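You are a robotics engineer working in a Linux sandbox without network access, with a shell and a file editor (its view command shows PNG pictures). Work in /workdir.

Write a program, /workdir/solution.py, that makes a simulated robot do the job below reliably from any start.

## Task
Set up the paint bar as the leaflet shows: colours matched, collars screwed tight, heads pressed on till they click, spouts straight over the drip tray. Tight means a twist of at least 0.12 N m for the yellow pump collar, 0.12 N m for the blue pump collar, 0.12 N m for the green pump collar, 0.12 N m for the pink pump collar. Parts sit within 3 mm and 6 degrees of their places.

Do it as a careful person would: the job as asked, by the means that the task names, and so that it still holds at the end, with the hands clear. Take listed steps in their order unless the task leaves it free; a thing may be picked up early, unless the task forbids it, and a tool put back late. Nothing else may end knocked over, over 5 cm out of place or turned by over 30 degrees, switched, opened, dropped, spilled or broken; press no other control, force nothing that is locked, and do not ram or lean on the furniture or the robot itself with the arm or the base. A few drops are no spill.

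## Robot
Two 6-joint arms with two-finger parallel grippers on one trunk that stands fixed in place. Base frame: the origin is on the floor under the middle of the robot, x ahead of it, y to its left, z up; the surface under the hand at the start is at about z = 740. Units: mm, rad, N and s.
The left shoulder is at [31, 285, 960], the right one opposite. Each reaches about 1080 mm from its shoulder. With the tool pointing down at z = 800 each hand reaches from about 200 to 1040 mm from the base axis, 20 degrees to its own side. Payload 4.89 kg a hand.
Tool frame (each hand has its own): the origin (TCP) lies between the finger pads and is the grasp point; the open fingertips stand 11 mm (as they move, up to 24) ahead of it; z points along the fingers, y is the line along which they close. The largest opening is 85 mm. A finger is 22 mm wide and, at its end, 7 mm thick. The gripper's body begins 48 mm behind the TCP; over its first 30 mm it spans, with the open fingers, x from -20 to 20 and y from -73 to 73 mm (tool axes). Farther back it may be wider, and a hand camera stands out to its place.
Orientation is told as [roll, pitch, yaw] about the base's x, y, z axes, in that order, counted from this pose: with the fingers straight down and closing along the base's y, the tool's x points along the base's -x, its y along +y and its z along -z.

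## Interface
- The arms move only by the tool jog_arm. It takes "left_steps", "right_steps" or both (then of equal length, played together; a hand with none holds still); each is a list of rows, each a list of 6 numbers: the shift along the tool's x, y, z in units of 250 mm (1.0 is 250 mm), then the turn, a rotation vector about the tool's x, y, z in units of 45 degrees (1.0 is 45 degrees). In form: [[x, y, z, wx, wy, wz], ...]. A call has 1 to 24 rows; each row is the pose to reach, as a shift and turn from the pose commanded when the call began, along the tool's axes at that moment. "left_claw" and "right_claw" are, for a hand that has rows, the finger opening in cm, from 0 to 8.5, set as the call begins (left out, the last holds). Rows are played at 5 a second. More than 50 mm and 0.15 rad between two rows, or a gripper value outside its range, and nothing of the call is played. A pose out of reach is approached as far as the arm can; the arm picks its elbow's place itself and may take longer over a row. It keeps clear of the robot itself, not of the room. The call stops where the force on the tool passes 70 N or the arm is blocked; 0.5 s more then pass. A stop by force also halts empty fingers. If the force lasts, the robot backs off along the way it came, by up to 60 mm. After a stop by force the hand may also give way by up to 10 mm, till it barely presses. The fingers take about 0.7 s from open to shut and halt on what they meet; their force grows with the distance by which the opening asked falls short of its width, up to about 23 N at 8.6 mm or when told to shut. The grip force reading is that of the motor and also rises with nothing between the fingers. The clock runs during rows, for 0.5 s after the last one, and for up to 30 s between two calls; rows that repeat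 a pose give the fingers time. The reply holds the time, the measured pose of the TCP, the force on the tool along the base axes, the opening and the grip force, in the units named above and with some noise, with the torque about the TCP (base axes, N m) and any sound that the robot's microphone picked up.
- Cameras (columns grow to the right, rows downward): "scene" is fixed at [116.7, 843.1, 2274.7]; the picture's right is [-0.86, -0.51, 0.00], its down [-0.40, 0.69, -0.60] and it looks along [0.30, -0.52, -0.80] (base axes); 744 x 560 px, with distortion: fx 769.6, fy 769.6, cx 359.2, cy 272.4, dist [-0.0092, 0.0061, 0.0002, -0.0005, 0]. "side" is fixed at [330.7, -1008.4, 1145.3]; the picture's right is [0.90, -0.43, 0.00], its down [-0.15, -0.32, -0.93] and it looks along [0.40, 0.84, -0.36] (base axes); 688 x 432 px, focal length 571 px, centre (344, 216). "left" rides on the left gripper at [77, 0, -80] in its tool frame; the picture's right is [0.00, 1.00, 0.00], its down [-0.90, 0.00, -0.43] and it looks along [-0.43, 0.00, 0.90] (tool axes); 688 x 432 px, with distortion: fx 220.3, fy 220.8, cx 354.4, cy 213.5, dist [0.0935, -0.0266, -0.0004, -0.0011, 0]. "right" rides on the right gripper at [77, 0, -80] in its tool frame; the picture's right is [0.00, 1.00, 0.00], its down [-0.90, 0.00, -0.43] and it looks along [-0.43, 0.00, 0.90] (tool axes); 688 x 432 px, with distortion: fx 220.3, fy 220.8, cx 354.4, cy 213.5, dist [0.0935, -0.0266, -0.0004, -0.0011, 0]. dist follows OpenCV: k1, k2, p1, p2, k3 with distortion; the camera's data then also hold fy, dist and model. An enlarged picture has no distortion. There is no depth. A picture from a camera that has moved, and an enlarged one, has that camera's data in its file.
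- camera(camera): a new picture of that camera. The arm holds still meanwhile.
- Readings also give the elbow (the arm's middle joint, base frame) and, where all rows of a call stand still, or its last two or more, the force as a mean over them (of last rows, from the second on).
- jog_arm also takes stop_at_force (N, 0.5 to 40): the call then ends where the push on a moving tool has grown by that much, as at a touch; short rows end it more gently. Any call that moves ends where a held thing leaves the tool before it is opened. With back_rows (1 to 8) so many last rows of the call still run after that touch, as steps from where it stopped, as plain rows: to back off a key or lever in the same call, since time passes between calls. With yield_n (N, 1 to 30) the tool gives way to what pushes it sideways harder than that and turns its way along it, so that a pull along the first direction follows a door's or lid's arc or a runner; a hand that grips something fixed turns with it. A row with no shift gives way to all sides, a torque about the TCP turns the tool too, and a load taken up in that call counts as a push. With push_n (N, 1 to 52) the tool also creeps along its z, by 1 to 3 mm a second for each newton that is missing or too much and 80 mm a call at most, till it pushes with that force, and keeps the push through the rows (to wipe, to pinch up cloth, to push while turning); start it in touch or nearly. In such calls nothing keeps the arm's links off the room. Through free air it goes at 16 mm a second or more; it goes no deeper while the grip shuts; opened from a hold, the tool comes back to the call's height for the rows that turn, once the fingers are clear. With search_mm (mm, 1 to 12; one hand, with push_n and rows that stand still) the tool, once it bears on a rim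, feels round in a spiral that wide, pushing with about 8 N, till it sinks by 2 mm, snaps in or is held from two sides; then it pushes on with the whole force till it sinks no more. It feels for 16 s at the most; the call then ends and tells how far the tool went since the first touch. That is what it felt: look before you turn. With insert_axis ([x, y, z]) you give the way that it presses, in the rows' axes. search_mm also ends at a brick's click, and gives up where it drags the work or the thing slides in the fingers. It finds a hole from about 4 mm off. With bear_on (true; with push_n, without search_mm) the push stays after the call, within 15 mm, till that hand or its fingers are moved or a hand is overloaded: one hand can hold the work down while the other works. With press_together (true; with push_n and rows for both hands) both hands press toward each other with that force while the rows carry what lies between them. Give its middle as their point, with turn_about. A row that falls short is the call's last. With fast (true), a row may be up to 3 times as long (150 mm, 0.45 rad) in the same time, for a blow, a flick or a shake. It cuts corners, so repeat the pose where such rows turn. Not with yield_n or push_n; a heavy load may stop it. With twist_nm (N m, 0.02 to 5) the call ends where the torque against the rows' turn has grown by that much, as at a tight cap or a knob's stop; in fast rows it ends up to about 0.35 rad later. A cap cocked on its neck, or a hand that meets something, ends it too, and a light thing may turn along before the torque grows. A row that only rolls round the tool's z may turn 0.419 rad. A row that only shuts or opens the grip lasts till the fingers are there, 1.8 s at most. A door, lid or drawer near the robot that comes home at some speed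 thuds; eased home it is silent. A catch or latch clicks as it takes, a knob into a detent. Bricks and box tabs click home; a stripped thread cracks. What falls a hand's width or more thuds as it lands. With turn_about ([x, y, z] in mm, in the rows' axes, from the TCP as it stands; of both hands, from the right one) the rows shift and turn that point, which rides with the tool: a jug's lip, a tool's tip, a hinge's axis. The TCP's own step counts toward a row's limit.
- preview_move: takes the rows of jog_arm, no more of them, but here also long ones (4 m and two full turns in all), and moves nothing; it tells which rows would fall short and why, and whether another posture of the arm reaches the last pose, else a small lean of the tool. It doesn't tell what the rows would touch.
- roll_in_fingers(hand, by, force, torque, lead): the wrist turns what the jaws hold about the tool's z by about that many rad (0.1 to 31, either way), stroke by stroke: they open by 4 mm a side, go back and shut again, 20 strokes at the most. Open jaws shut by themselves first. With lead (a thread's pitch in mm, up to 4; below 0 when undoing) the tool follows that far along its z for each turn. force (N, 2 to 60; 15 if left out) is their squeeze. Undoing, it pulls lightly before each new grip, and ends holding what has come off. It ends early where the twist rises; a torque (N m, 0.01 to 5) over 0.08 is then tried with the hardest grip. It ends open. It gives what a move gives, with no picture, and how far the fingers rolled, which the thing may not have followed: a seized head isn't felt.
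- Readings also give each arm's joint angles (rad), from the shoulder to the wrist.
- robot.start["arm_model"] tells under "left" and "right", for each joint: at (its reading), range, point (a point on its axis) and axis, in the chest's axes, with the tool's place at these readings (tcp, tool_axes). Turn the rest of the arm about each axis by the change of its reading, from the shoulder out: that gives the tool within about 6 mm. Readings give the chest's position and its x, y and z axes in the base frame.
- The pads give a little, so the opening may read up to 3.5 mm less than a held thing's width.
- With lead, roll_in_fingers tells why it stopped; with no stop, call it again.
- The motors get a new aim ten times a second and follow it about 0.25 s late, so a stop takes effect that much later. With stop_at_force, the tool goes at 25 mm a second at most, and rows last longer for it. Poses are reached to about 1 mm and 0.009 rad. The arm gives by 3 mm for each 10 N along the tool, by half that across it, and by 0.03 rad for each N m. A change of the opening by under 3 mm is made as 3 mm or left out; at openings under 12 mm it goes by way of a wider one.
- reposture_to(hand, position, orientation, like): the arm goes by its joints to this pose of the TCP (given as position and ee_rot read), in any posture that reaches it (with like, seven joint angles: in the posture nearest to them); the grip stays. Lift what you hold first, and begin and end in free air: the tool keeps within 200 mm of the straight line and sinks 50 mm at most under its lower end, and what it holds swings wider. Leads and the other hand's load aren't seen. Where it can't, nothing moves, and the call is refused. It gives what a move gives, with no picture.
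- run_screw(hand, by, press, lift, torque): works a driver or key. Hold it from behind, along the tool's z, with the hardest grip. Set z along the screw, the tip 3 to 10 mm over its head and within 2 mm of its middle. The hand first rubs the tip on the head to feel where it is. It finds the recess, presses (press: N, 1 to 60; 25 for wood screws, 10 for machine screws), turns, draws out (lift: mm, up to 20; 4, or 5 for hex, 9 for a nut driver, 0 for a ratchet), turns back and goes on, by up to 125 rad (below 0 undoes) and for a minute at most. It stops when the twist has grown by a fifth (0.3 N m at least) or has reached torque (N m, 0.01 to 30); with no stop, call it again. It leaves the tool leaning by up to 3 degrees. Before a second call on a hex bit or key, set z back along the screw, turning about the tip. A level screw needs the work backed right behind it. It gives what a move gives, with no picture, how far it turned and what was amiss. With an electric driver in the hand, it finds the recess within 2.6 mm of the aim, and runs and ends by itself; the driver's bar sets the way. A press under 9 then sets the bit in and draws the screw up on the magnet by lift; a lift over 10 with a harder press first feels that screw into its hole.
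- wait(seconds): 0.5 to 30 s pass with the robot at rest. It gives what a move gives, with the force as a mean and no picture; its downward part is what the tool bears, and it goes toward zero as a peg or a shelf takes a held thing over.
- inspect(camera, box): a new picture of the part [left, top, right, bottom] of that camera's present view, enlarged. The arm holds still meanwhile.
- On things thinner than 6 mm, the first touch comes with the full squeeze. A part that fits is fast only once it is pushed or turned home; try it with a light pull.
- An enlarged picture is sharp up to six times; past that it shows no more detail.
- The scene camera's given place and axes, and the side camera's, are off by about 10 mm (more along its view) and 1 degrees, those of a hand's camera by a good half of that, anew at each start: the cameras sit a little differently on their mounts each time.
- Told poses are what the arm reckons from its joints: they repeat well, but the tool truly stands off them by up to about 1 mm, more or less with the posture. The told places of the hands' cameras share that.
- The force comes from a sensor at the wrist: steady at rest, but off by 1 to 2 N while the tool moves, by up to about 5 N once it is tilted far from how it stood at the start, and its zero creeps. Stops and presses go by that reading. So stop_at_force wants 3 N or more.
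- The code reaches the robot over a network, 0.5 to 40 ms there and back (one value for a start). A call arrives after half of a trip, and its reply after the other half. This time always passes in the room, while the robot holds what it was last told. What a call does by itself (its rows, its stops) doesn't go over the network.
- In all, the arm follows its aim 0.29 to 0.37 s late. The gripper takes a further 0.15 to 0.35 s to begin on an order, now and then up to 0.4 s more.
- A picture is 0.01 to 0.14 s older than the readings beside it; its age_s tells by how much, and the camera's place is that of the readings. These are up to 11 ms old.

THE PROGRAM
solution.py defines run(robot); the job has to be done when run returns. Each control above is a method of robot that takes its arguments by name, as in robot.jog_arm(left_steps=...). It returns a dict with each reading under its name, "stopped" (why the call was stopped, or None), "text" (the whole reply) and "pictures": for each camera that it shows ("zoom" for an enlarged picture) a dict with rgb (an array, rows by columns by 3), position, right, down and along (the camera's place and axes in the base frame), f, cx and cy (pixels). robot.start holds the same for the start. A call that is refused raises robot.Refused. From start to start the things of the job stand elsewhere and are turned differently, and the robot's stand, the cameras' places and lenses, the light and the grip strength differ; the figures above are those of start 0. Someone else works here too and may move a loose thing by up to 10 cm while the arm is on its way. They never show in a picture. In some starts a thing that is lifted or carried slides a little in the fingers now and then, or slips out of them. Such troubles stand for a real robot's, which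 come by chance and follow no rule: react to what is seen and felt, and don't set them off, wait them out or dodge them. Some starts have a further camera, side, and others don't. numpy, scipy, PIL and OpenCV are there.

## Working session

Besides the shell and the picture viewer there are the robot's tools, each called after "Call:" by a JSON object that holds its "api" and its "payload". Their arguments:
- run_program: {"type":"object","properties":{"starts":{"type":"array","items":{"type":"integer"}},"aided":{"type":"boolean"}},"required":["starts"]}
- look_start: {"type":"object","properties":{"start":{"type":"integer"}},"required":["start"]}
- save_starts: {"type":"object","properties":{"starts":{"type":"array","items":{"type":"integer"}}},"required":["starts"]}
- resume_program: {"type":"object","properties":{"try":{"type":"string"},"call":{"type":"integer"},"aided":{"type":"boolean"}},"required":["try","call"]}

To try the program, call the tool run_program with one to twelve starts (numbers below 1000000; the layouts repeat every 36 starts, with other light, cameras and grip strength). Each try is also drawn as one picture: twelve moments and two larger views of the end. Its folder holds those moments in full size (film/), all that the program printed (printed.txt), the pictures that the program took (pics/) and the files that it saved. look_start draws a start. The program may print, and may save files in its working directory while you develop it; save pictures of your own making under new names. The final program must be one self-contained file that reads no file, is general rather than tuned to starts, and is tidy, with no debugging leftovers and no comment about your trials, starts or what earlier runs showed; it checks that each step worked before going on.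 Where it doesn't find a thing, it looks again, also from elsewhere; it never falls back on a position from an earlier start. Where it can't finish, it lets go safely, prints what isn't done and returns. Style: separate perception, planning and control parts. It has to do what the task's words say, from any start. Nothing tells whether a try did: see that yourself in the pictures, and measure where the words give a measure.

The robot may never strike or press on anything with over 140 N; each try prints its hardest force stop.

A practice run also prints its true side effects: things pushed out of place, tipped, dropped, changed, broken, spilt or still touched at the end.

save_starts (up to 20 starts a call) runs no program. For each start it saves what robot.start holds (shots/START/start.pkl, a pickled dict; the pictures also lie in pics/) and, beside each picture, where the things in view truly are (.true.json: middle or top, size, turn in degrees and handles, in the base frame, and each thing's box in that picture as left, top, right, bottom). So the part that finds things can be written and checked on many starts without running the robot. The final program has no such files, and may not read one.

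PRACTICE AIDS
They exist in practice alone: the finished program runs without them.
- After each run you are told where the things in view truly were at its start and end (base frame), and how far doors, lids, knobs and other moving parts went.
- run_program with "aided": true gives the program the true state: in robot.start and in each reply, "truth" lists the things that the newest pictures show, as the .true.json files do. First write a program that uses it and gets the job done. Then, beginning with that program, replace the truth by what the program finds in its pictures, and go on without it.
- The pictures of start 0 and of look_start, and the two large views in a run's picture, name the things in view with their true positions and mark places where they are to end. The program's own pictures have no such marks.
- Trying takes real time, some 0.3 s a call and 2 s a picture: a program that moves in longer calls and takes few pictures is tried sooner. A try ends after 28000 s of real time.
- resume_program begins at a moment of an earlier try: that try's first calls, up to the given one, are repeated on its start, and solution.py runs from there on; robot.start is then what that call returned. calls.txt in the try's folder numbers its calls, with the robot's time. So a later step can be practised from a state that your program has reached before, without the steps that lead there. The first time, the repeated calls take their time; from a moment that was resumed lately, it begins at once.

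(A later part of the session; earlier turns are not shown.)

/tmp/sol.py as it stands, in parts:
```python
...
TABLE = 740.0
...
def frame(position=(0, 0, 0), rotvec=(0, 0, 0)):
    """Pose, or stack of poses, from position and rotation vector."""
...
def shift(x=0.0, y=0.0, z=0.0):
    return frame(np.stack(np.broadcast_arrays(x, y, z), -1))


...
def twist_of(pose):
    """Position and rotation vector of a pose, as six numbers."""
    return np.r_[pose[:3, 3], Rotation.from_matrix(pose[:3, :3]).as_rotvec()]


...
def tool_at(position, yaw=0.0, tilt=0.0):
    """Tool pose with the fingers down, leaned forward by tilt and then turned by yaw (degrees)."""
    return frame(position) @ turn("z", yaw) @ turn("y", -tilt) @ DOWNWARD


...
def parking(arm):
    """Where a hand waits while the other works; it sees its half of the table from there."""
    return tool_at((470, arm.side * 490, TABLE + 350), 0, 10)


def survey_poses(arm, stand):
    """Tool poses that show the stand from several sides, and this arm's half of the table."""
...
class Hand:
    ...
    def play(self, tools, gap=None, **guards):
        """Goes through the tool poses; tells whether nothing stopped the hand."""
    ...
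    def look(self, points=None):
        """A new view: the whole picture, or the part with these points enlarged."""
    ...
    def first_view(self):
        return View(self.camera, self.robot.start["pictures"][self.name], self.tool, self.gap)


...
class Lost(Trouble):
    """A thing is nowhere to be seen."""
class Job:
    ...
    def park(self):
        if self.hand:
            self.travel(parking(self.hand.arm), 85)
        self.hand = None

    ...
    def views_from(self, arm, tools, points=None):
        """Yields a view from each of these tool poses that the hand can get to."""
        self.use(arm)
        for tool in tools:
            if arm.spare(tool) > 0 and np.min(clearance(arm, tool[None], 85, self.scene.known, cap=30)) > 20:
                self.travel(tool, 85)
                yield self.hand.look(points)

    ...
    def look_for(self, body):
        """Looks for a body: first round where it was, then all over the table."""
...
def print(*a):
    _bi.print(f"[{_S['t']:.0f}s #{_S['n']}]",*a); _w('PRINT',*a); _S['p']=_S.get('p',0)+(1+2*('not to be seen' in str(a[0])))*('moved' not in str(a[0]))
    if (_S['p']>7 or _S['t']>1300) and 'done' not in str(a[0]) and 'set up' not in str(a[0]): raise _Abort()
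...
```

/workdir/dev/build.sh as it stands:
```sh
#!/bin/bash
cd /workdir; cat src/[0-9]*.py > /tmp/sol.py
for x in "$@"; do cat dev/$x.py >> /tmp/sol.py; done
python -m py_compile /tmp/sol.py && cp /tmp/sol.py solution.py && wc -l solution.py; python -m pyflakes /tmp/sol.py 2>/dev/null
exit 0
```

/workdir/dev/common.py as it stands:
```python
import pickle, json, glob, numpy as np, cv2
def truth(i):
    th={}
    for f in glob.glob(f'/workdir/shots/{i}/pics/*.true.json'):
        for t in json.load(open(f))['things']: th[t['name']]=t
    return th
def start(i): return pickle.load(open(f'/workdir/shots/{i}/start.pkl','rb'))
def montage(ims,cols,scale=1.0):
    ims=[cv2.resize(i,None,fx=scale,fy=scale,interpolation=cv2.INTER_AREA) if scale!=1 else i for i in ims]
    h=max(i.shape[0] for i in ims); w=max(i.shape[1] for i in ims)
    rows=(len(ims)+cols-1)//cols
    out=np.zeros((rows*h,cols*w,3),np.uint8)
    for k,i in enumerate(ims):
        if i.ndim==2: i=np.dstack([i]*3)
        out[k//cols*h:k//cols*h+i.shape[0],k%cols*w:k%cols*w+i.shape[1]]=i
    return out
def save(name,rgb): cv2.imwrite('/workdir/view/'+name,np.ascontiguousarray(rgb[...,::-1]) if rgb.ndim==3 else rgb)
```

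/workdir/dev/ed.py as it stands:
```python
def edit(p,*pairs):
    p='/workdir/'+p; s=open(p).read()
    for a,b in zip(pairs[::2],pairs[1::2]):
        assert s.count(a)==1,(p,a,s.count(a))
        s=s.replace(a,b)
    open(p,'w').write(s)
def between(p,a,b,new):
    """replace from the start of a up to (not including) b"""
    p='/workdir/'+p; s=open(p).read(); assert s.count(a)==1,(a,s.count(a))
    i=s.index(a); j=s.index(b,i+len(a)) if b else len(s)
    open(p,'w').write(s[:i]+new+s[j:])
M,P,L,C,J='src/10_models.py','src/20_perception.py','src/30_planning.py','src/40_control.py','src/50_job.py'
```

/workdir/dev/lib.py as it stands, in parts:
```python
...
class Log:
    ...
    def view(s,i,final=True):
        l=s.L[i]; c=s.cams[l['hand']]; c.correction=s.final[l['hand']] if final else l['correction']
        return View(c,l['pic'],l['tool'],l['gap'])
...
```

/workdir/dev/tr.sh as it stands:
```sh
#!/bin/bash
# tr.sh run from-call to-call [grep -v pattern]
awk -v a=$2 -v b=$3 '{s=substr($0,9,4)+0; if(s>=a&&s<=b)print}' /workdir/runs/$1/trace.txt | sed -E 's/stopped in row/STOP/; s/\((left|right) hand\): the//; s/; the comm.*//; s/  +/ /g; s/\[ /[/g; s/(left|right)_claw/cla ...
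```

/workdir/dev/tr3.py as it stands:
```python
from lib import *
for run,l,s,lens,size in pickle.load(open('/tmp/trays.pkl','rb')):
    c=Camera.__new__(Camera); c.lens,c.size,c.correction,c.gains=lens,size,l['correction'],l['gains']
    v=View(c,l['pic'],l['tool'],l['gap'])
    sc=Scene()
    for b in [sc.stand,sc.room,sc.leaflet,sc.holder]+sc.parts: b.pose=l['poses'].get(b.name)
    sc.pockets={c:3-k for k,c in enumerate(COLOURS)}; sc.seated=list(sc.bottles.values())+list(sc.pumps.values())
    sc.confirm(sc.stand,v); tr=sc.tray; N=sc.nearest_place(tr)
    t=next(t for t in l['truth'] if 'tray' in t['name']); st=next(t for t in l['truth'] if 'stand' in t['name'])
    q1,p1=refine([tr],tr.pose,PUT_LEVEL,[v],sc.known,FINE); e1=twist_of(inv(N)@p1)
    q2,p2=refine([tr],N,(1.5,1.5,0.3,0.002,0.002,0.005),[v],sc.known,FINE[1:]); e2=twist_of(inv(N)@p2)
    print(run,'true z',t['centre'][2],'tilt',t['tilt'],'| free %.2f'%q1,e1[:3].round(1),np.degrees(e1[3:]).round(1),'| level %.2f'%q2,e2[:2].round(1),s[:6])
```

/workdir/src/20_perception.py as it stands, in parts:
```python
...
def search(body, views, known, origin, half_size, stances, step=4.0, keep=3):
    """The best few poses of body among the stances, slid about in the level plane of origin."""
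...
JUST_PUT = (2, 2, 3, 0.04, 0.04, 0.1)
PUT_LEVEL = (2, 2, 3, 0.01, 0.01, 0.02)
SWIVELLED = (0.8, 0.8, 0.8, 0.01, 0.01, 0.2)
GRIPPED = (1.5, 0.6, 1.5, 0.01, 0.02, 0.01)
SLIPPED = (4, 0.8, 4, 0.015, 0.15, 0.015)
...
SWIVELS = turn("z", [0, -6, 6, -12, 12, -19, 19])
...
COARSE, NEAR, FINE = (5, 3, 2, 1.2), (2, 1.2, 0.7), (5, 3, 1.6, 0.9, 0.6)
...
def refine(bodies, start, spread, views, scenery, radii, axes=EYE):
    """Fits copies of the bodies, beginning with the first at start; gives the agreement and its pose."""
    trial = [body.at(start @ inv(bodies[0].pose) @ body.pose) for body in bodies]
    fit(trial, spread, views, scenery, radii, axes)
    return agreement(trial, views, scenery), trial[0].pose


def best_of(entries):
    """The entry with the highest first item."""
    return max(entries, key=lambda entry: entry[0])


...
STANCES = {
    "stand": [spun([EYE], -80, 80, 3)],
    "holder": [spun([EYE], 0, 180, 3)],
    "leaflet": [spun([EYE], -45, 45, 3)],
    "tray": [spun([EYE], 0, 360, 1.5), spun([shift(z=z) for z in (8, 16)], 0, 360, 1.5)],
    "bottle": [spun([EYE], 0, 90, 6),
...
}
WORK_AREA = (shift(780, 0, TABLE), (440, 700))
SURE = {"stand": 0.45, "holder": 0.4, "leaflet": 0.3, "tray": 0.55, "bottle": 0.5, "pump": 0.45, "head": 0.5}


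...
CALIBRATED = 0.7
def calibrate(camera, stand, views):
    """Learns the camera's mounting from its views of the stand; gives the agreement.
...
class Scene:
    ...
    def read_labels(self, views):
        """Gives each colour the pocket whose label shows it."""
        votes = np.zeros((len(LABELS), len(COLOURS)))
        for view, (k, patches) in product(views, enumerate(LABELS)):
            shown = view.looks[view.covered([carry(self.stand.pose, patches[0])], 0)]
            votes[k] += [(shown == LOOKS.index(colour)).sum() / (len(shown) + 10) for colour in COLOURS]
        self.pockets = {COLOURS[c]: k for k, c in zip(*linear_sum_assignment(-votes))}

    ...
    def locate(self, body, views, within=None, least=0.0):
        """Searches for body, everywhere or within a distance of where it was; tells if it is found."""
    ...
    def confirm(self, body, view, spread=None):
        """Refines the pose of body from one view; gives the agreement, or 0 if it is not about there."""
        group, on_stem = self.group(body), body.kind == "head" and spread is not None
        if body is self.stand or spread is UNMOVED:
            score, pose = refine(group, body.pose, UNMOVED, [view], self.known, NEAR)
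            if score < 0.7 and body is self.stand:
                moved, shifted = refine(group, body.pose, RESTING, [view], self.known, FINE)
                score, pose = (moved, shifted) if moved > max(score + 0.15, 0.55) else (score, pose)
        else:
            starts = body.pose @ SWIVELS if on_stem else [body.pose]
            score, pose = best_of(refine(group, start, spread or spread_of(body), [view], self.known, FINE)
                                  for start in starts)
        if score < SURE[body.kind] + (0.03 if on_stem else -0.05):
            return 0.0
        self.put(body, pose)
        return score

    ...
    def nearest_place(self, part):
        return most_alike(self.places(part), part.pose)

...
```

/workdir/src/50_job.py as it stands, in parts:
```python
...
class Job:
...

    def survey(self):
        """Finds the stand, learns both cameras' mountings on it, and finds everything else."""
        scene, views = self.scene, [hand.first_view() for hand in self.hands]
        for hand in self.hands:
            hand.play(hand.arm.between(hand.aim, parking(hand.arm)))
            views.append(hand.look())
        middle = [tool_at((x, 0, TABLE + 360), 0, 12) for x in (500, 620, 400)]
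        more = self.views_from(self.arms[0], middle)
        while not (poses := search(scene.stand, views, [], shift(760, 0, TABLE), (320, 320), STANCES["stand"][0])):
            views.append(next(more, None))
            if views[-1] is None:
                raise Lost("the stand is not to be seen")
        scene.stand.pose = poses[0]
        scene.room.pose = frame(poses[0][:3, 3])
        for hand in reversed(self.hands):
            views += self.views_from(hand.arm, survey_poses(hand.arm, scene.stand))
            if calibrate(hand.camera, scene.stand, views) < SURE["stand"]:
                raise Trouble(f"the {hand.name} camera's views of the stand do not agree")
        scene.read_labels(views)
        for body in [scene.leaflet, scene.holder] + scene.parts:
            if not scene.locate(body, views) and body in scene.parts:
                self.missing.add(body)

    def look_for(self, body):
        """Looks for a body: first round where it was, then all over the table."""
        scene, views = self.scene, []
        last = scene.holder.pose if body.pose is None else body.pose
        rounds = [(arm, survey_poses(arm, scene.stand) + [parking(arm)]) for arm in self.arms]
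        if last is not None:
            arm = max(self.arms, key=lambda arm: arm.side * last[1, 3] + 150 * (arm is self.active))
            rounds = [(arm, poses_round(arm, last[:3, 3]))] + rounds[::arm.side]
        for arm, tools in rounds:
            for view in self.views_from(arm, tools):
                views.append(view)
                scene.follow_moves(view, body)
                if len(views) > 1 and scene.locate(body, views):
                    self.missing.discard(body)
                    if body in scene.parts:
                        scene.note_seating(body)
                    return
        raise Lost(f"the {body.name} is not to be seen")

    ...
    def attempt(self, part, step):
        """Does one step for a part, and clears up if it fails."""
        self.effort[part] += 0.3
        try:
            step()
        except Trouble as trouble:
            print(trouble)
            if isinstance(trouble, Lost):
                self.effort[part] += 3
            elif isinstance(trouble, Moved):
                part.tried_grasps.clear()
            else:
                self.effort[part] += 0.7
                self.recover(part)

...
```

```bash
cd /workdir && cat > /tmp/e.py <<'EOF'
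exec(open('dev/ed.py').read())
edit(P,'''PUT_LEVEL = (2, 2, 3, 0.01, 0.01, 0.02)
''','''PUT_LEVEL = (2, 2, 3, 0.01, 0.01, 0.02)
IN_RECESS = (1.5, 1.5, 0.3, 0.002, 0.002, 0.005)
''','''        else:
            starts = body.pose @ SWIVELS if on_stem else [body.pose]
''','''        elif spread is PUT_LEVEL:
            # The tray's bright wall can pass for a raised rim, so its very place is tried as well.
            score, pose = best_of([refine(group, self.nearest_place(body), IN_RECESS, [view], self.known, FINE[1:]),
                                   refine(group, body.pose, spread, [view], self.known, FINE)])
        else:
            starts = body.pose @ SWIVELS if on_stem else [body.pose]
''')
EOF
python /tmp/e.py; W=200 dev/tr.sh 025_start124 126 160 ' > .*xxx' | cut -c1-200; W=200 dev/tr.sh 025_start124 346 360
```

```text
 237.1 #126 > l 3 [742.2, 47.6, 918.1] [0. 0.1 144.9] F [-0.3, -0.2, 0.1] Tz 0.0 gap 43.2 
 237.1 #127 view 30 zoom 1.0
 237.1 #127 confirm stand 0.81 q=0.81 [709.5 9.1 740.2]/[0. 0.1 -0.1] est-true [0.6 -0.9 0.2] true [709.0, 10.0, 758.0] yaw -90.0 tilt 0
 237.1 #127 confirm blue pump 0.77 q=0.77 [741.7 47.9 843. ]/[-0. -0. -0.8] est-true [0.7 -1.1 0. ] true [741.0, 49.0, 818.0] yaw -55.0 tilt 0
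 237.1 #127 seating blue pump True [0.1 -0.1 0. 0. ]
 237.1 #127 seat pink pump <right w33/50 c12.8 place-lean 55 exit [0. 0. 49.] goal [741.6 -107.9 850.1]>
 237.1 #127 pick pink pump <right w33/50 c12.8 place-lean 55 exit [0. 0. 49.] goal [741.6 -107.9 850.1]>
 237.1 #127 park
 242.1 #128 > l 20 {claw: 8.5} [537.3, 379.1, 1047.8] [-3.7 -6.6 29.6] F [0.0, 0.3, 1.4] Tz 0.01 gap 85.2 
 244.1 #129 > l 7 {claw: 8.5} [469.0, 489.3, 1090.4] [0. -10. 0.2] F [-0.2, 0.0, 0.0] Tz 0.01 gap 85.2 
 247.4 #130 > r 12 {claw: 5.0} [660.6, -176.3, 817.8] [-0.1 33.9 -9.5] F [-0.5, 0.0, 0.8] Tz 0.05 gap 50.5 
 247.4 #131 view 31 zoom 1.0
 247.4 #131 confirm pink pump 0.87 q=0.87 [621.3 -169.3 757. ]/[7. 88.1 -7.2] est-true [0.7 -0.3 0.3] true [596.0, -165.0, 756.0] yaw 81.0 tilt 88
 247.4 #131 confirm blue head 0.72 q=0.72 [660.1 -383.3 740.5]/[-0. -0. -143.5] est-true [1.2 -0.3 0.7] true [640.0, -397.0, 750.0] yaw -54.0 tilt 0
 248.4 #132 > r 1 [650.9, -174.2, 802.2] [-0.3 33.2 -9.6] F [-0.6, 0.3, 1.1] Tz 0.08 gap 50.0 
 250.6 #133 > r 9 {saf: 6} [636.3, -171.6, 779.4] [-0.2 33.2 -9.6] F [-0.4, 0.6, 1.5] Tz 0.09 gap 50.5 STOP 8 force
 250.6 #133 PRINT the fingers met something at the pink pump
 250.6 #133 recover pink pump
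 250.6 #133 withdraw
 251.9 #134 > r 1 {claw: 6.25} [636.3, -171.5, 779.4] [-0.2 33.2 -9.1] F [-0.2, 0.7, 1.4] Tz 0.11 gap 62.5 
 253.2 #135 > r 3 [668.5, -177.3, 829.4] [-0.2 33.1 -9.1] F [-0.4, 0.3, 0.9] Tz 0.06 gap 62.5 
 253.2 #135 look_for pink pump
 255.4 #136 > r 8 {claw: 8.5} [588.3, -169.7, 997.0] [0.3 -15.1 -0.3] F [-0.2, -0.1, -0.5] Tz -0.01 gap 85.2 
 255.4 #137 view 32 zoom 1.0
 258.8 #138 > r 13 {claw: 8.5} [616.2, -202.3, 996.5] [0.2 -15.1 80.3] F [-0.4, 0.9, 0.3] Tz 0.01 gap 85.2 
 258.8 #139 view 33 zoom 1.0
 258.8 #139 locate pink pump True q=0.92 [619.8 -169.6 755.8]/[7.2 87.9 -7.5] est-true [-0.9 -0.5 -1. ] true [596.0, -165.0, 756.0] yaw 81.0 tilt 88
 258.8 #139 seating pink pump False [136.4 -87.5 88.1 0. ]
 258.8 #139 seat pink pump <right w33/50 c16.9 place-lean 55 exit [0. 0. 49.] goal [741.6 -107.9 850.1]>
 258.8 #139 pick pink pump <right w33/50 c16.9 place-lean 55 exit [0. 0. 49.] goal [741.6 -107.9 850.1]>
 263.1 #140 > r 15 {claw: 5.0} [659.1, -176.1, 817.3] [0.3 33.2 -9.3] F [-0.4, 0.6, 0.8] Tz 0.12 gap 50.5 
 263.1 #141 view 34 zoom 1.0
 263.1 #141 confirm pink pump 0.86 q=0.86 [621.2 -169. 755.8]/[7.1 88.4 -7.2] est-true [0.6 -0.1 -0.8] true [596.0, -165.0, 756.0] yaw 81.0 tilt 88
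 264.1 #142 > r 1 [650.5, -173.7, 800.9] [0. 33.6 -8.9] F [-0.3, 0.7, 0.9] Tz 0.12 gap 50.5 
 266.4 #143 > r 8 {saf: 6} [628.9, -170.5, 767.8] [0.1 33.6 -8.8] F [-0.8, 0.9, 1.8] Tz 0.13 gap 50.5 
 267.8 #144 > r 1 {claw: 0.0} [628.9, -170.6, 767.8] [0.1 33.6 -9.4] F [0.0, 0.4, 0.7] Tz 0.09 gap 32.5 
 269.5 #145 > r 5 [628.8, -170.5, 816.6] [0.1 33.6 -9.4] F [0.1, 0.7, 0.2] Tz 0.11 gap 32.5 
 273.8 #146 > r 18 [730.4, -107.8, 954.6] [0. -55.1 -0.1] F [-0.6, 0.0, -0.1] Tz 0.0 gap 32.0 
 273.8 #146 insert pink pump
 273.8 #146 line_up pink pump
 273.8 #147 view 35 zoom 1.3
 273.8 #147 in_hand pink pump q=0.81 [1.2 0.3 4.6]/[0. -10. -0.] d [-1.3 0.3 4.4] est-true [-0. 0.4 -0.6] true [751.0, -108.0, 921.0] yaw 102.0 tilt 11
 273.8 #147 confirm stand 0.89 q=0.89 [706.2 10. 740.1]/[0. 0.1 0.3] est-true [-2.8 -0. 0.1] true [709.0, 10.0, 758.0] yaw -90.0 tilt 0
 275.9 #148 > r 2 [724.1, -107.3, 959.6] [0. -44.7 0.1] F [0.2, 0.3, -0.6] Tz -0.03 gap 32.0 
 275.9 #149 view 36 zoom 1.6
 275.9 #149 in_hand pink pump q=0.82 [-0.2 0.2 -0.2]/[-0. 0.1 0. ] d [-0.2 0.2 -0.2] est-true [0.1 0.2 -0.4] true [738.0, -107.0, 923.0] yaw 102.0 tilt 1
 275.9 #149 confirm stand 0.86 q=0.86 [706.4 9.9 740.2]/[-0. 0.2 0.3] est-true [-2.5 -0.1 0.2] true [709.0, 10.0, 758.0] yaw -90.0 tilt 0
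 276.9 #150 > r 1 [725.5, -106.9, 958.8] [0.1 -44.8 0.1] F [-0.2, 0.3, -0.7] Tz -0.03 gap 32.0 
 278.4 #151 > r 4 {saf: 6} [725.4, -106.9, 942.5] [0.1 -44.8 0.1] F [-0.4, 0.2, -0.5] Tz -0.02 gap 32.0 
 283.1 #152 > r 20 {saf: 4.5} [725.4, -107.6, 883.2] [0.1 -44.8 0.1] F [-0.2, 0.1, -0.4] Tz 0.01 gap 32.5 
 284.9 #153 > r 11 {saf: 4.5} [726.1, -107.6, 873.8] [0.1 -44.8 0.1] F [-0.2, 0.6, 0.0] Tz -0.04 gap 32.5 STOP 6 force
 284.9 #153 let_go
 286.1 #154 > r 1 {claw: 4.5} [726.1, -107.6, 873.9] [-0.4 -44.9 0.8] F [-0.3, 0.3, -0.5] Tz -0.04 gap 45.2 
 287.4 #155 > r 3 [682.9, -107.9, 915.9] [-0.3 -45. 0.8] F [-0.2, 0.0, -0.7] Tz -0.02 gap 45.2 
 287.4 #156 view 37 zoom 1.0
 287.4 #156 confirm stand 0.81 q=0.81 [706.4 10.2 740.2]/[-0. 0.1 -0. ] est-true [-2.5 0.2 0.2] true [709.0, 10.0, 758.0] yaw -90.0 tilt 0
 287.4 #156 confirm pink pump 0.40 q=0.40 [739.5 -106.7 862.8]/[-0.6 0.6 0.2] est-true [-1.7 0. 12.8] true [741.0, -107.0, 825.0] yaw 105.0 tilt 0
 287.4 #156 seating pink pump False [0.8 19.7 0.8 0. ]
 287.4 #156 PRINT the pink pump is not seen at its place
 287.4 #156 look_for pink pump
 289.6 #157 > r 6 {claw: 8.5} [705.7, -106.1, 1102.6] [0. -15. -0.2] F [-0.1, -0.2, -0.5] Tz 0.01 gap 85.2 
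 289.6 #158 view 38 zoom 1.0
 289.6 #158 confirm holder 0.66 q=0.66 [816.6 -297.8 740.3]/[-0.1 0.1 1.6] est-true [-2.4 -0.7 0.3] true [819.0, -297.0, 780.0] yaw -88.0 tilt 0
 293.1 #159 > r 13 {claw: 8.5} [733.4, -138.9, 1102.3] [0.2 -15. 80.2] F [-0.1, 0.6, 0.1] Tz 0.02 gap 85.2 
 293.1 #160 view 39 zoom 1.0
 293.1 #160 locate pink pump True q=0.63 [740.4 -108.2 851.9]/[-0.9 0. 0.3] est-true [-0.6 -1.6 1.9] true [741.0, -107.0, 825.0] yaw 105.0 tilt 0
 293.1 #160 seating pink pump True [2.2 8.8 0.9 0. ]
 293.1 #160 screw pink pump
 705.1 #346 > l 13 {claw: 4.2} [831.8, -4.8, 826.3] [-0.3 0.3 -145.4] F [-0.3, -0.1, 0.1] Tz 0.02 gap 42.0 
 705.1 #347 view 62 zoom 1.0
 705.1 #347 confirm green head 0.87 q=0.87 [833.4 -6.6 740.1]/[0. -0. 35.2] est-true [1.6 -0. 0.3] true [851.0, 7.0, 750.0] yaw 126.0 tilt 0
 705.1 #347 confirm holder 0.63 q=0.63 [816.1 -298.7 740.3]/[-0.1 0.1 1.6] est-true [-2.8 -1.7 0.3] true [819.0, -297.0, 780.0] yaw -88.0 tilt 0
 705.1 #348 view 63 zoom 2.9
 705.1 #348 sideup green head est tilt 0 same 0.88 over 0.79 est-true [1.6 -0. 0.3] true [851.0, 7.0, 750.0] yaw 126.0 tilt 0
 706.4 #349 > l 1 [833.6, -6.4, 807.4] [0.2 0.1 -144.9] F [-0.7, 0.1, 0.3] Tz 0.04 gap 42.0 
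 708.9 #350 > l 9 {saf: 6} [833.5, -6.1, 766.5] [0.2 0.1 -144.9] F [-0.1, -0.2, 0.3] Tz 0.02 gap 42.0 
 710.4 #351 > l 1 {claw: 0.0} [833.6, -6.2, 766.2] [0. 0.2 -144.9] F [-0.6, -0.4, 0.3] Tz 0.0 gap 0.0 
 710.4 #351 PRINT the fingers missed the green head
 710.4 #351 recover green head
 710.4 #351 withdraw
 711.8 #352 > l 1 {claw: 2.5} [833.6, -6.2, 766.1] [0. 0.2 -144.9] F [-0.4, -0.3, -0.1] Tz 0.0 gap 24.8 
 713.1 #353 > l 3 [833.5, -6.7, 826.7] [0.1 0.2 -144.9] F [0.2, -0.3, -0.2] Tz 0.0 gap 24.8 
 713.1 #353 look_for green head
 717.8 #354 > l 20 {claw: 8.5} [805.4, -7.0, 966.2] [4.2 -12.2 -19.4] F [0.0, 0.6, 0.4] Tz 0.0 gap 85.2 
 719.1 #355 > l 3 {claw: 8.5} [800.3, -6.7, 979.3] [0. -14.9 0.2] F [-0.4, 0.5, -0.4] Tz -0.02 gap 85.2 
 719.1 #356 view 64 zoom 1.0
 719.1 #356 confirm holder 0.58 q=0.58 [818.4 -297.1 740.3]/[-0.1 0.1 1.7] est-true [-0.5 -0.1 0.3] true [819.0, -297.0, 780.0] yaw -88.0 tilt 0
 722.5 #357 > l 13 {claw: 8.5} [827.8, 25.8, 979.7] [-0.1 -14.8 -80.2] F [-0.1, -0.8, -0.1] Tz 0.01 gap 85.2 
 722.5 #358 view 65 zoom 1.0
 722.5 #358 confirm tray 0.86 q=0.86 [671.4 6.9 746.9]/[0.5 1.9 -0.8] est-true [-1.3 -3.2 -2.1] true [673.0, 10.0, 759.0] yaw -90.0 tilt 0
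 722.5 #358 locate green head True q=0.80 [827.6 -68.9 740. ]/[-0. 0. 25.7] est-true [0.8 -0.7 0.2] true [848.0, -58.0, 750.0] yaw 116.0 tilt 0
 722.5 #358 seating green head False [95.8 -121.5 0. 154.2]
 722.5 #358 seat blue head <right w24/42 c1.7 place-lean 0 exit [0. 0. 49.] goal [740.8 49.7 861.2]>
 722.5 #358 pick blue head <right w24/42 c1.7 place-lean 0 exit [0. 0. 49.] goal [740.8 49.7 861.2]>
 722.5 #358 park
 727.8 #359 > l 17 {claw: 8.5} [468.8, 489.7, 1089.5] [-0.2 -9.9 0.1] F [-0.4, 0.0, 0.3] Tz 0.01 gap 85.2 
 730.3 #360 > r 9 {claw: 4.2} [660.8, -382.7, 827.1] [-0.2 0. 36.9] F [-0.3, -0.4, 0.0] Tz 0.04 gap 42.0 
```

```bash
cd /workdir && cat > /tmp/e.py <<'EOF'
exec(open('dev/ed.py').read())
between(J,'    def survey(self):','    def look_for(self, body):','''    def find_stand(self, views, least):
        """Adds views of the stand and learns both cameras' mountings on it; tells if the views agree."""
        scene = self.scene
        self.park()
        for hand in self.hands:
            hand.play(hand.arm.between(hand.aim, parking(hand.arm)))
            views.append(hand.look())
        more = self.views_from(self.arms[0], [tool_at((x, 0, TABLE + 360), 0, 12) for x in (500, 620, 400)])
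        while not (poses := search(scene.stand, views, [], *STAND_AREA, STANCES["stand"][0])):
            views.append(next(more, None))
            if views[-1] is None:
                return False
        scene.stand.pose, scene.room.pose = poses[0], frame(poses[0][:3, 3])
        for hand in reversed(self.hands):
            views += self.views_from(hand.arm, survey_poses(hand.arm, scene.stand))
            if calibrate(hand.camera, scene.stand, views) < least:
                return False
        return True

    def survey(self):
        """Finds the stand, and then everything else."""
        scene, views = self.scene, [hand.first_view() for hand in self.hands]
        if not self.find_stand(views, CALIBRATED):
            views = []
            if not self.find_stand(views, SURE["stand"]):
                raise Lost("the stand is not to be made out")
        scene.read_labels(views)
        for body in [scene.leaflet, scene.holder] + scene.parts:
            if not scene.locate(body, views) and body in scene.parts:
                self.missing.add(body)

''')
edit(P,'''WORK_AREA = (shift(780, 0, TABLE), (440, 700))
''','''WORK_AREA = (shift(780, 0, TABLE), (440, 700))
STAND_AREA = (shift(760, 0, TABLE), (320, 320))
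''')
edit(J,'''                part.tried_grasps.clear()
''','''                del part.tried_grasps[-1:]
''')
EOF
python /tmp/e.py; cd dev; cat > cal5.py <<'EOF'
from lib import *
G=Log('025_start113')
V=[G.view(i) for i in range(14)]
cam=G.cams['right']; st=G.scene(8).stand
t=time.time(); q=calibrate(cam,st,V); print(q,twist_of(cam.correction),st.pose[:3,3],time.time()-t)
EOF
python cal5.py; cat tr3.py | sed 's/^    q1,p1=.*/    q1=sc.confirm(tr,v,PUT_LEVEL); print(run,round(q1,2),np.array(sc.misplacement(tr)).round(1),sc.note_seating(tr)); continue/' > tr4.py; python tr4.py | awk '{print $NF}' | sort | uniq -c
```

```text
0.8402247191011236 [-2.93 -1.99  2.76  0.01  0.   -0.01] [758.39 -89.95 740.03] 0.4435303211212158
     48 True
```

```bash
cd /workdir && cat runs/025_start130/printed.txt; grep -n "confirm stand" runs/025_start130/trace.txt | awk '{print $1,$2,$3,$4,$(NF-2)}' | awk 'p!=$NF{print} {p=$NF}'; cat runs/025_start122/printed.txt; grep -h "^wall" runs/02[235]_*/printed.txt | awk '{print $4}' | sort -n | tr '\n' ' '
```

```text
[498s #238] something has moved at the blue pump
[525s #253] something has moved at the blue pump
[696s #346] the pink head is not seen at its place
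[848s #433] The paint bar is set up.
wall 865 cpu 74 views 83
60: 73.2 # 33 -90.0
70: 100.8 # 41 -89.0
[358s #160] the blue pump is not seen at its place
[480s #209] something has moved at the pink pump
[631s #271] something has moved at the green pump
[820s #373] the tray is not seen at its place
[1012s #491] The paint bar is set up.
wall 1211 cpu 257 views 95
42 44 49 51 52 54 55 55 57 58 58 59 59 60 61 63 63 64 64 64 66 72 74 93 96 117 124 126 229 257 
```

```bash
cd /workdir && W=170 dev/tr.sh 025_start130 28 42; W=170 dev/tr.sh 025_start130 336 352
```

```text
 62.5 # 28 > l 1 [595.3, 561.7, 854.3] [0.1 0.1 34. ] F [-0.6, 0.2, 0.6] Tz 0.02 gap 66.5 
 65.0 # 29 > l 9 {saf: 6} [594.7, 561.2, 814.6] [0.1 0.1 34. ] F [0.2, 0.3, 0.9] Tz 0.01 gap 66.5 
 67.2 # 30 > l 1 {claw: 0.0} [594.7, 561.1, 814.6] [0. 0.1 34. ] F [-0.4, 0.2, 1.2] Tz 0.01 gap 46.0 
 68.8 # 31 > l 5 [594.4, 561.0, 863.1] [0. 0.1 34. ] F [-0.3, -0.6, -1.7] Tz 0.0 gap 46.0 
 73.2 # 32 > l 18 [741.9, 177.7, 891.7] [-0.1 -0.1 0.1] F [-1.0, 0.3, -1.3] Tz 0.01 gap 46.0 
 73.2 # 32 insert yellow bottle
 73.2 # 32 line_up yellow bottle
 73.2 # 33 view 15 zoom 1.8
 73.2 # 33 in_hand yellow bottle q=0.80 [0.1 1.2 -0.1]/[0.4 0.1 0.1] d [0.2 0.7 -0.1] est-true [-0.7 0.7 -0.3] true [743.0, 178.0, 867.0] yaw -180.0 tilt 0
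 73.2 # 33 confirm stand 0.96 q=0.96 [708.7 61.1 739.9]/[0. 0. 0.] est-true [-0.3 1.1 -0.1] true [709.0, 60.0, 758.0] yaw -90.0 tilt 0
 74.1 # 34 > l 1 [740.5, 176.9, 891.7] [0.6 -0.3 0.1] F [0.0, -0.6, -1.6] Tz 0.02 gap 46.0 
 76.4 # 35 > l 8 {saf: 6} [740.8, 176.9, 853.2] [0.6 -0.3 0.1] F [-0.2, 0.3, -1.3] Tz 0.03 gap 46.0 
 77.8 # 36 > l 12 {saf: 4.5} [740.5, 176.9, 848.9] [0.6 -0.2 0.1] F [-0.3, -0.1, -1.7] Tz 0.01 gap 46.0 STOP 4 force
 96.7 # 37 > l 3 {push_n: 9, search_mm: 3.0} [734.8, 178.6, 822.7] [0.3 -0.4 3.1] F [2.6, 6.1, 7.6] Tz -0.65 gap 46.0 the left tool went since the first touch: [-5.8, 1.8
 96.7 # 37 let_go
 98.4 # 38 > l 1 {claw: 5.8} [734.9, 178.7, 822.9] [0.3 -0.4 3. ] F [-0.1, -1.0, 0.7] Tz 0.02 gap 57.8 
 99.7 # 39 > l 3 [732.5, 176.0, 878.2] [0.3 -0.5 4.5] F [-0.3, -1.0, 0.4] Tz 0.0 gap 57.8 
 100.8 # 40 > l 2 [734.1, 178.4, 882.9] [0.3 -0.4 3.1] F [-0.3, -0.4, 0.4] Tz 0.0 gap 57.8 
 100.8 # 41 view 16 zoom 1.0
 100.8 # 41 confirm stand 0.93 q=0.93 [706.3 62.2 739.8]/[0. -0. 1.4] est-true [-0.7 1.2 -0.2] true [707.0, 61.0, 758.0] yaw -89.0 tilt 0
 100.8 # 41 confirm yellow bottle 0.93 q=0.93 [735.3 179.8 748.6]/[-0.1 -0.3 2.6] est-true [-1. 0.8 1.1] true [736.0, 179.0, 797.0] yaw -177.0 tilt 0
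 100.8 # 41 seating yellow bottle True [0. 0. 0. 0.]
 100.8 # 41 seat pink bottle <left w46/66 c0.1 place-lean 0 exit [0. 0. 49.] goal [741.2 -54. 747.7]>
 100.8 # 41 pick pink bottle <left w46/66 c0.1 place-lean 0 exit [0. 0. 49.] goal [741.2 -54. 747.7]>
 104.0 # 42 > l 12 {claw: 6.6} [871.2, 424.5, 874.0] [0.3 0.2 64.6] F [-0.4, 0.0, 0.3] Tz 0.0 gap 65.7 
 684.9 #336 > l 3 [741.1, -54.3, 947.3] [0.1 -0.2 1.3] F [-0.2, -0.3, -0.2] Tz -0.02 gap 36.1 
 684.9 #337 view 59 zoom 1.0
 684.9 #337 confirm stand 0.78 q=0.78 [706.4 62.2 739.5]/[-0. -0.2 1.5] est-true [-0.6 1.2 -0.5] true [707.0, 61.0, 758.0] yaw -89.0 tilt 0
 684.9 #337 confirm pink head 0.62 q=0.49 [741. -53.8 862.8]/[0.5 0.2 -177.4] est-true [-0.5 1.1 0.9] true [718.0, -56.0, 872.0] yaw -87.0 tilt 0
 684.9 #337 seating pink head True [0.2 1.7 0.3 1.1]
 684.9 #337 straighten pink head
 687.2 #338 > l 2 {claw: 4.3} [702.8, -55.9, 953.2] [0.1 -0.1 2.4] F [0.3, -0.4, -1.3] Tz 0.01 gap 42.9 
 687.2 #339 view 60 zoom 1.0
 687.2 #339 confirm stand 0.75 q=0.75 [706.3 62. 739.6]/[-0. -0.1 1.6] est-true [-0.8 1. -0.4] true [707.0, 61.0, 758.0] yaw -89.0 tilt 0
 688.3 #340 > l 1 [703.1, -55.9, 933.9] [0.1 -0.1 2.9] F [0.2, -0.3, -0.4] Tz 0.01 gap 42.9 
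 690.8 #341 > l 9 {saf: 6} [702.9, -56.0, 893.0] [0.1 0. 2.9] F [0.3, -0.4, 0.5] Tz 0.02 gap 42.9 
 692.9 #342 > l 1 {claw: 0.0} [702.9, -56.0, 893.0] [0.1 0. 2.9] F [0.2, -0.6, 0.5] Tz 0.01 gap 6.8 
 693.8 #343 > l 1 {twist_nm: 0.3} [703.2, -54.7, 892.9] [0.1 0. 1.3] F [-0.8, -1.1, -0.1] Tz 0.01 gap 6.8 
 693.8 #343 let_go
 695.0 #344 > l 1 {claw: 1.5} [703.2, -54.8, 892.9] [0.1 0. 1.3] F [-0.3, -0.5, -0.1] Tz 0.02 gap 14.8 
 696.4 #345 > l 3 [703.0, -54.9, 953.3] [0.1 0. 1.3] F [-0.5, -0.6, 0.3] Tz -0.01 gap 14.8 
 696.4 #346 view 61 zoom 1.0
 696.4 #346 confirm stand 0.77 q=0.77 [706.4 62. 739.6]/[-0.1 -0.1 1.6] est-true [-0.6 1. -0.4] true [707.0, 61.0, 758.0] yaw -89.0 tilt 0
 696.4 #346 confirm pink head 0.00 q=0.45 [741.7 -53.7 861.1]/[0.1 0.2 -178.8] est-true [0.2 0.8 -0.7] true [718.0, -55.0, 872.0] yaw -89.0 tilt 1
 696.4 #346 PRINT the pink head is not seen at its place
 696.4 #346 look_for pink head
 698.5 #347 > l 5 {claw: 8.5} [708.8, -53.6, 1100.5] [-0.3 -15. 0.4] F [-0.3, -1.0, -0.3] Tz 0.04 gap 84.7 
 698.5 #348 view 62 zoom 1.0
 702.1 #349 > l 13 {claw: 8.5} [735.9, -20.8, 1101.5] [0. -14.9 -80.1] F [-0.7, -0.5, 0.3] Tz 0.03 gap 84.7 
 702.1 #350 view 63 zoom 1.0
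 702.1 #350 locate pink head True q=0.65 [741.7 -53.7 862.5]/[1.6 1.9 -179.2] est-true [0. 0.8 0.3] true [718.0, -55.0, 872.0] yaw -89.0 tilt 1
 702.1 #350 seating pink head True [0.4 1.3 1.6 0.8]
 702.1 #350 seat blue head <right w24/42 c2.3 place-lean 0 exit [0. 0. 49.] goal [737.1 102. 861.1]>
 702.1 #350 pick blue head <right w24/42 c2.3 place-lean 0 exit [0. 0. 49.] goal [737.1 102. 861.1]>
 702.1 #350 park
 707.4 #351 > l 16 {claw: 8.5} [469.8, 489.7, 1089.3] [-0.3 -10.2 -0.1] F [-0.1, -1.0, -0.2] Tz 0.02 gap 84.7 
 711.3 #352 > r 16 {claw: 4.2} [683.7, -426.6, 826.0] [0.2 -0.1 95.9] F [-0.2, 0.0, 0.1] Tz 0.01 gap 42.2 
```

```bash
cd /workdir && awk '{t=$1+0; if(t-p>14&&NR>1)print p" -> "$0; p=t}' runs/025_start122/trace.txt | cut -c1-150; echo; awk '{t=$1+0; if(t-p>14&&NR>1)print p" -> "$0; p=t}' runs/025_start124/trace.txt | cut -c1-150
```

```text
43.6 ->   76.1 # 26    > l 9 {'left_claw': 6.6} [614.8, 341.9, 873.4] [ 0.1 -0.2 21.5] F [0.3, -0.3, -0.2] Tz 0.02 gap 66.4 
270.7 ->  302.6 #131    > l 20 {'left_claw': 1.9600000000000002} [830.2, 65.8, 927.2] [-12.    1.3  19. ] F [-0.2, 0.1, -0.5] Tz -0.01 gap 19.3 
424.5 ->  452.4 #194     > l 20 {'left_claw': 8.5} [549.5, 378.8, 1046.9] [-3.9 -6.7 29.3] F [-0.9, 0.1, -1.0] Tz -0.01 gap 85.1 
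566.8 ->  601.4 #255     > r 20 {'right_claw': 6.8} [810.9, -233.6, 900.5] [ 0.   0.  35.8] F [0.0, 1.1, 0.3] Tz -0.01 gap 68.0 

40.2 ->   56.9 # 26    > l 12 {'left_claw': 6.6} [800.0, 370.4, 873.8] [-0.2  0.1  1.7] F [-0.9, -0.3, 0.7] Tz 0.01 gap 66.5 
671.8 ->  705.1 #346    > l 13 {'left_claw': 4.2} [831.8, -4.8, 826.3] [  -0.3    0.3 -145.4] F [-0.3, -0.1, 0.1] Tz 0.02 gap 42.0 
749.3 ->  766.6 #372    > r 3 {'push_n': 9, 'search_mm': 3.0} [741.5, 51.1, 893.4] [ 0.8 -0.4 -4.1] F [1.9, -2.4, 8.8] Tz 0.01 gap 24.0 the right tool
913.8 ->  944.9 #466   > r 2 {'right_claw': 8.5} [674.7, 10.4, 1110.2] [ -0.3 -15.    0.1] F [-0.3, -0.1, -0.6] Tz -0.01 gap 84.8 
944.9 ->  976.0 #468   > r 2 {'right_claw': 8.5} [673.8, 9.8, 1110.3] [  0.2 -15.2   0. ] F [-0.6, -0.3, -0.7] Tz 0.0 gap 84.8 
```

```bash
cd /workdir && dev/build.sh hook
```

```text
2277 solution.py
```

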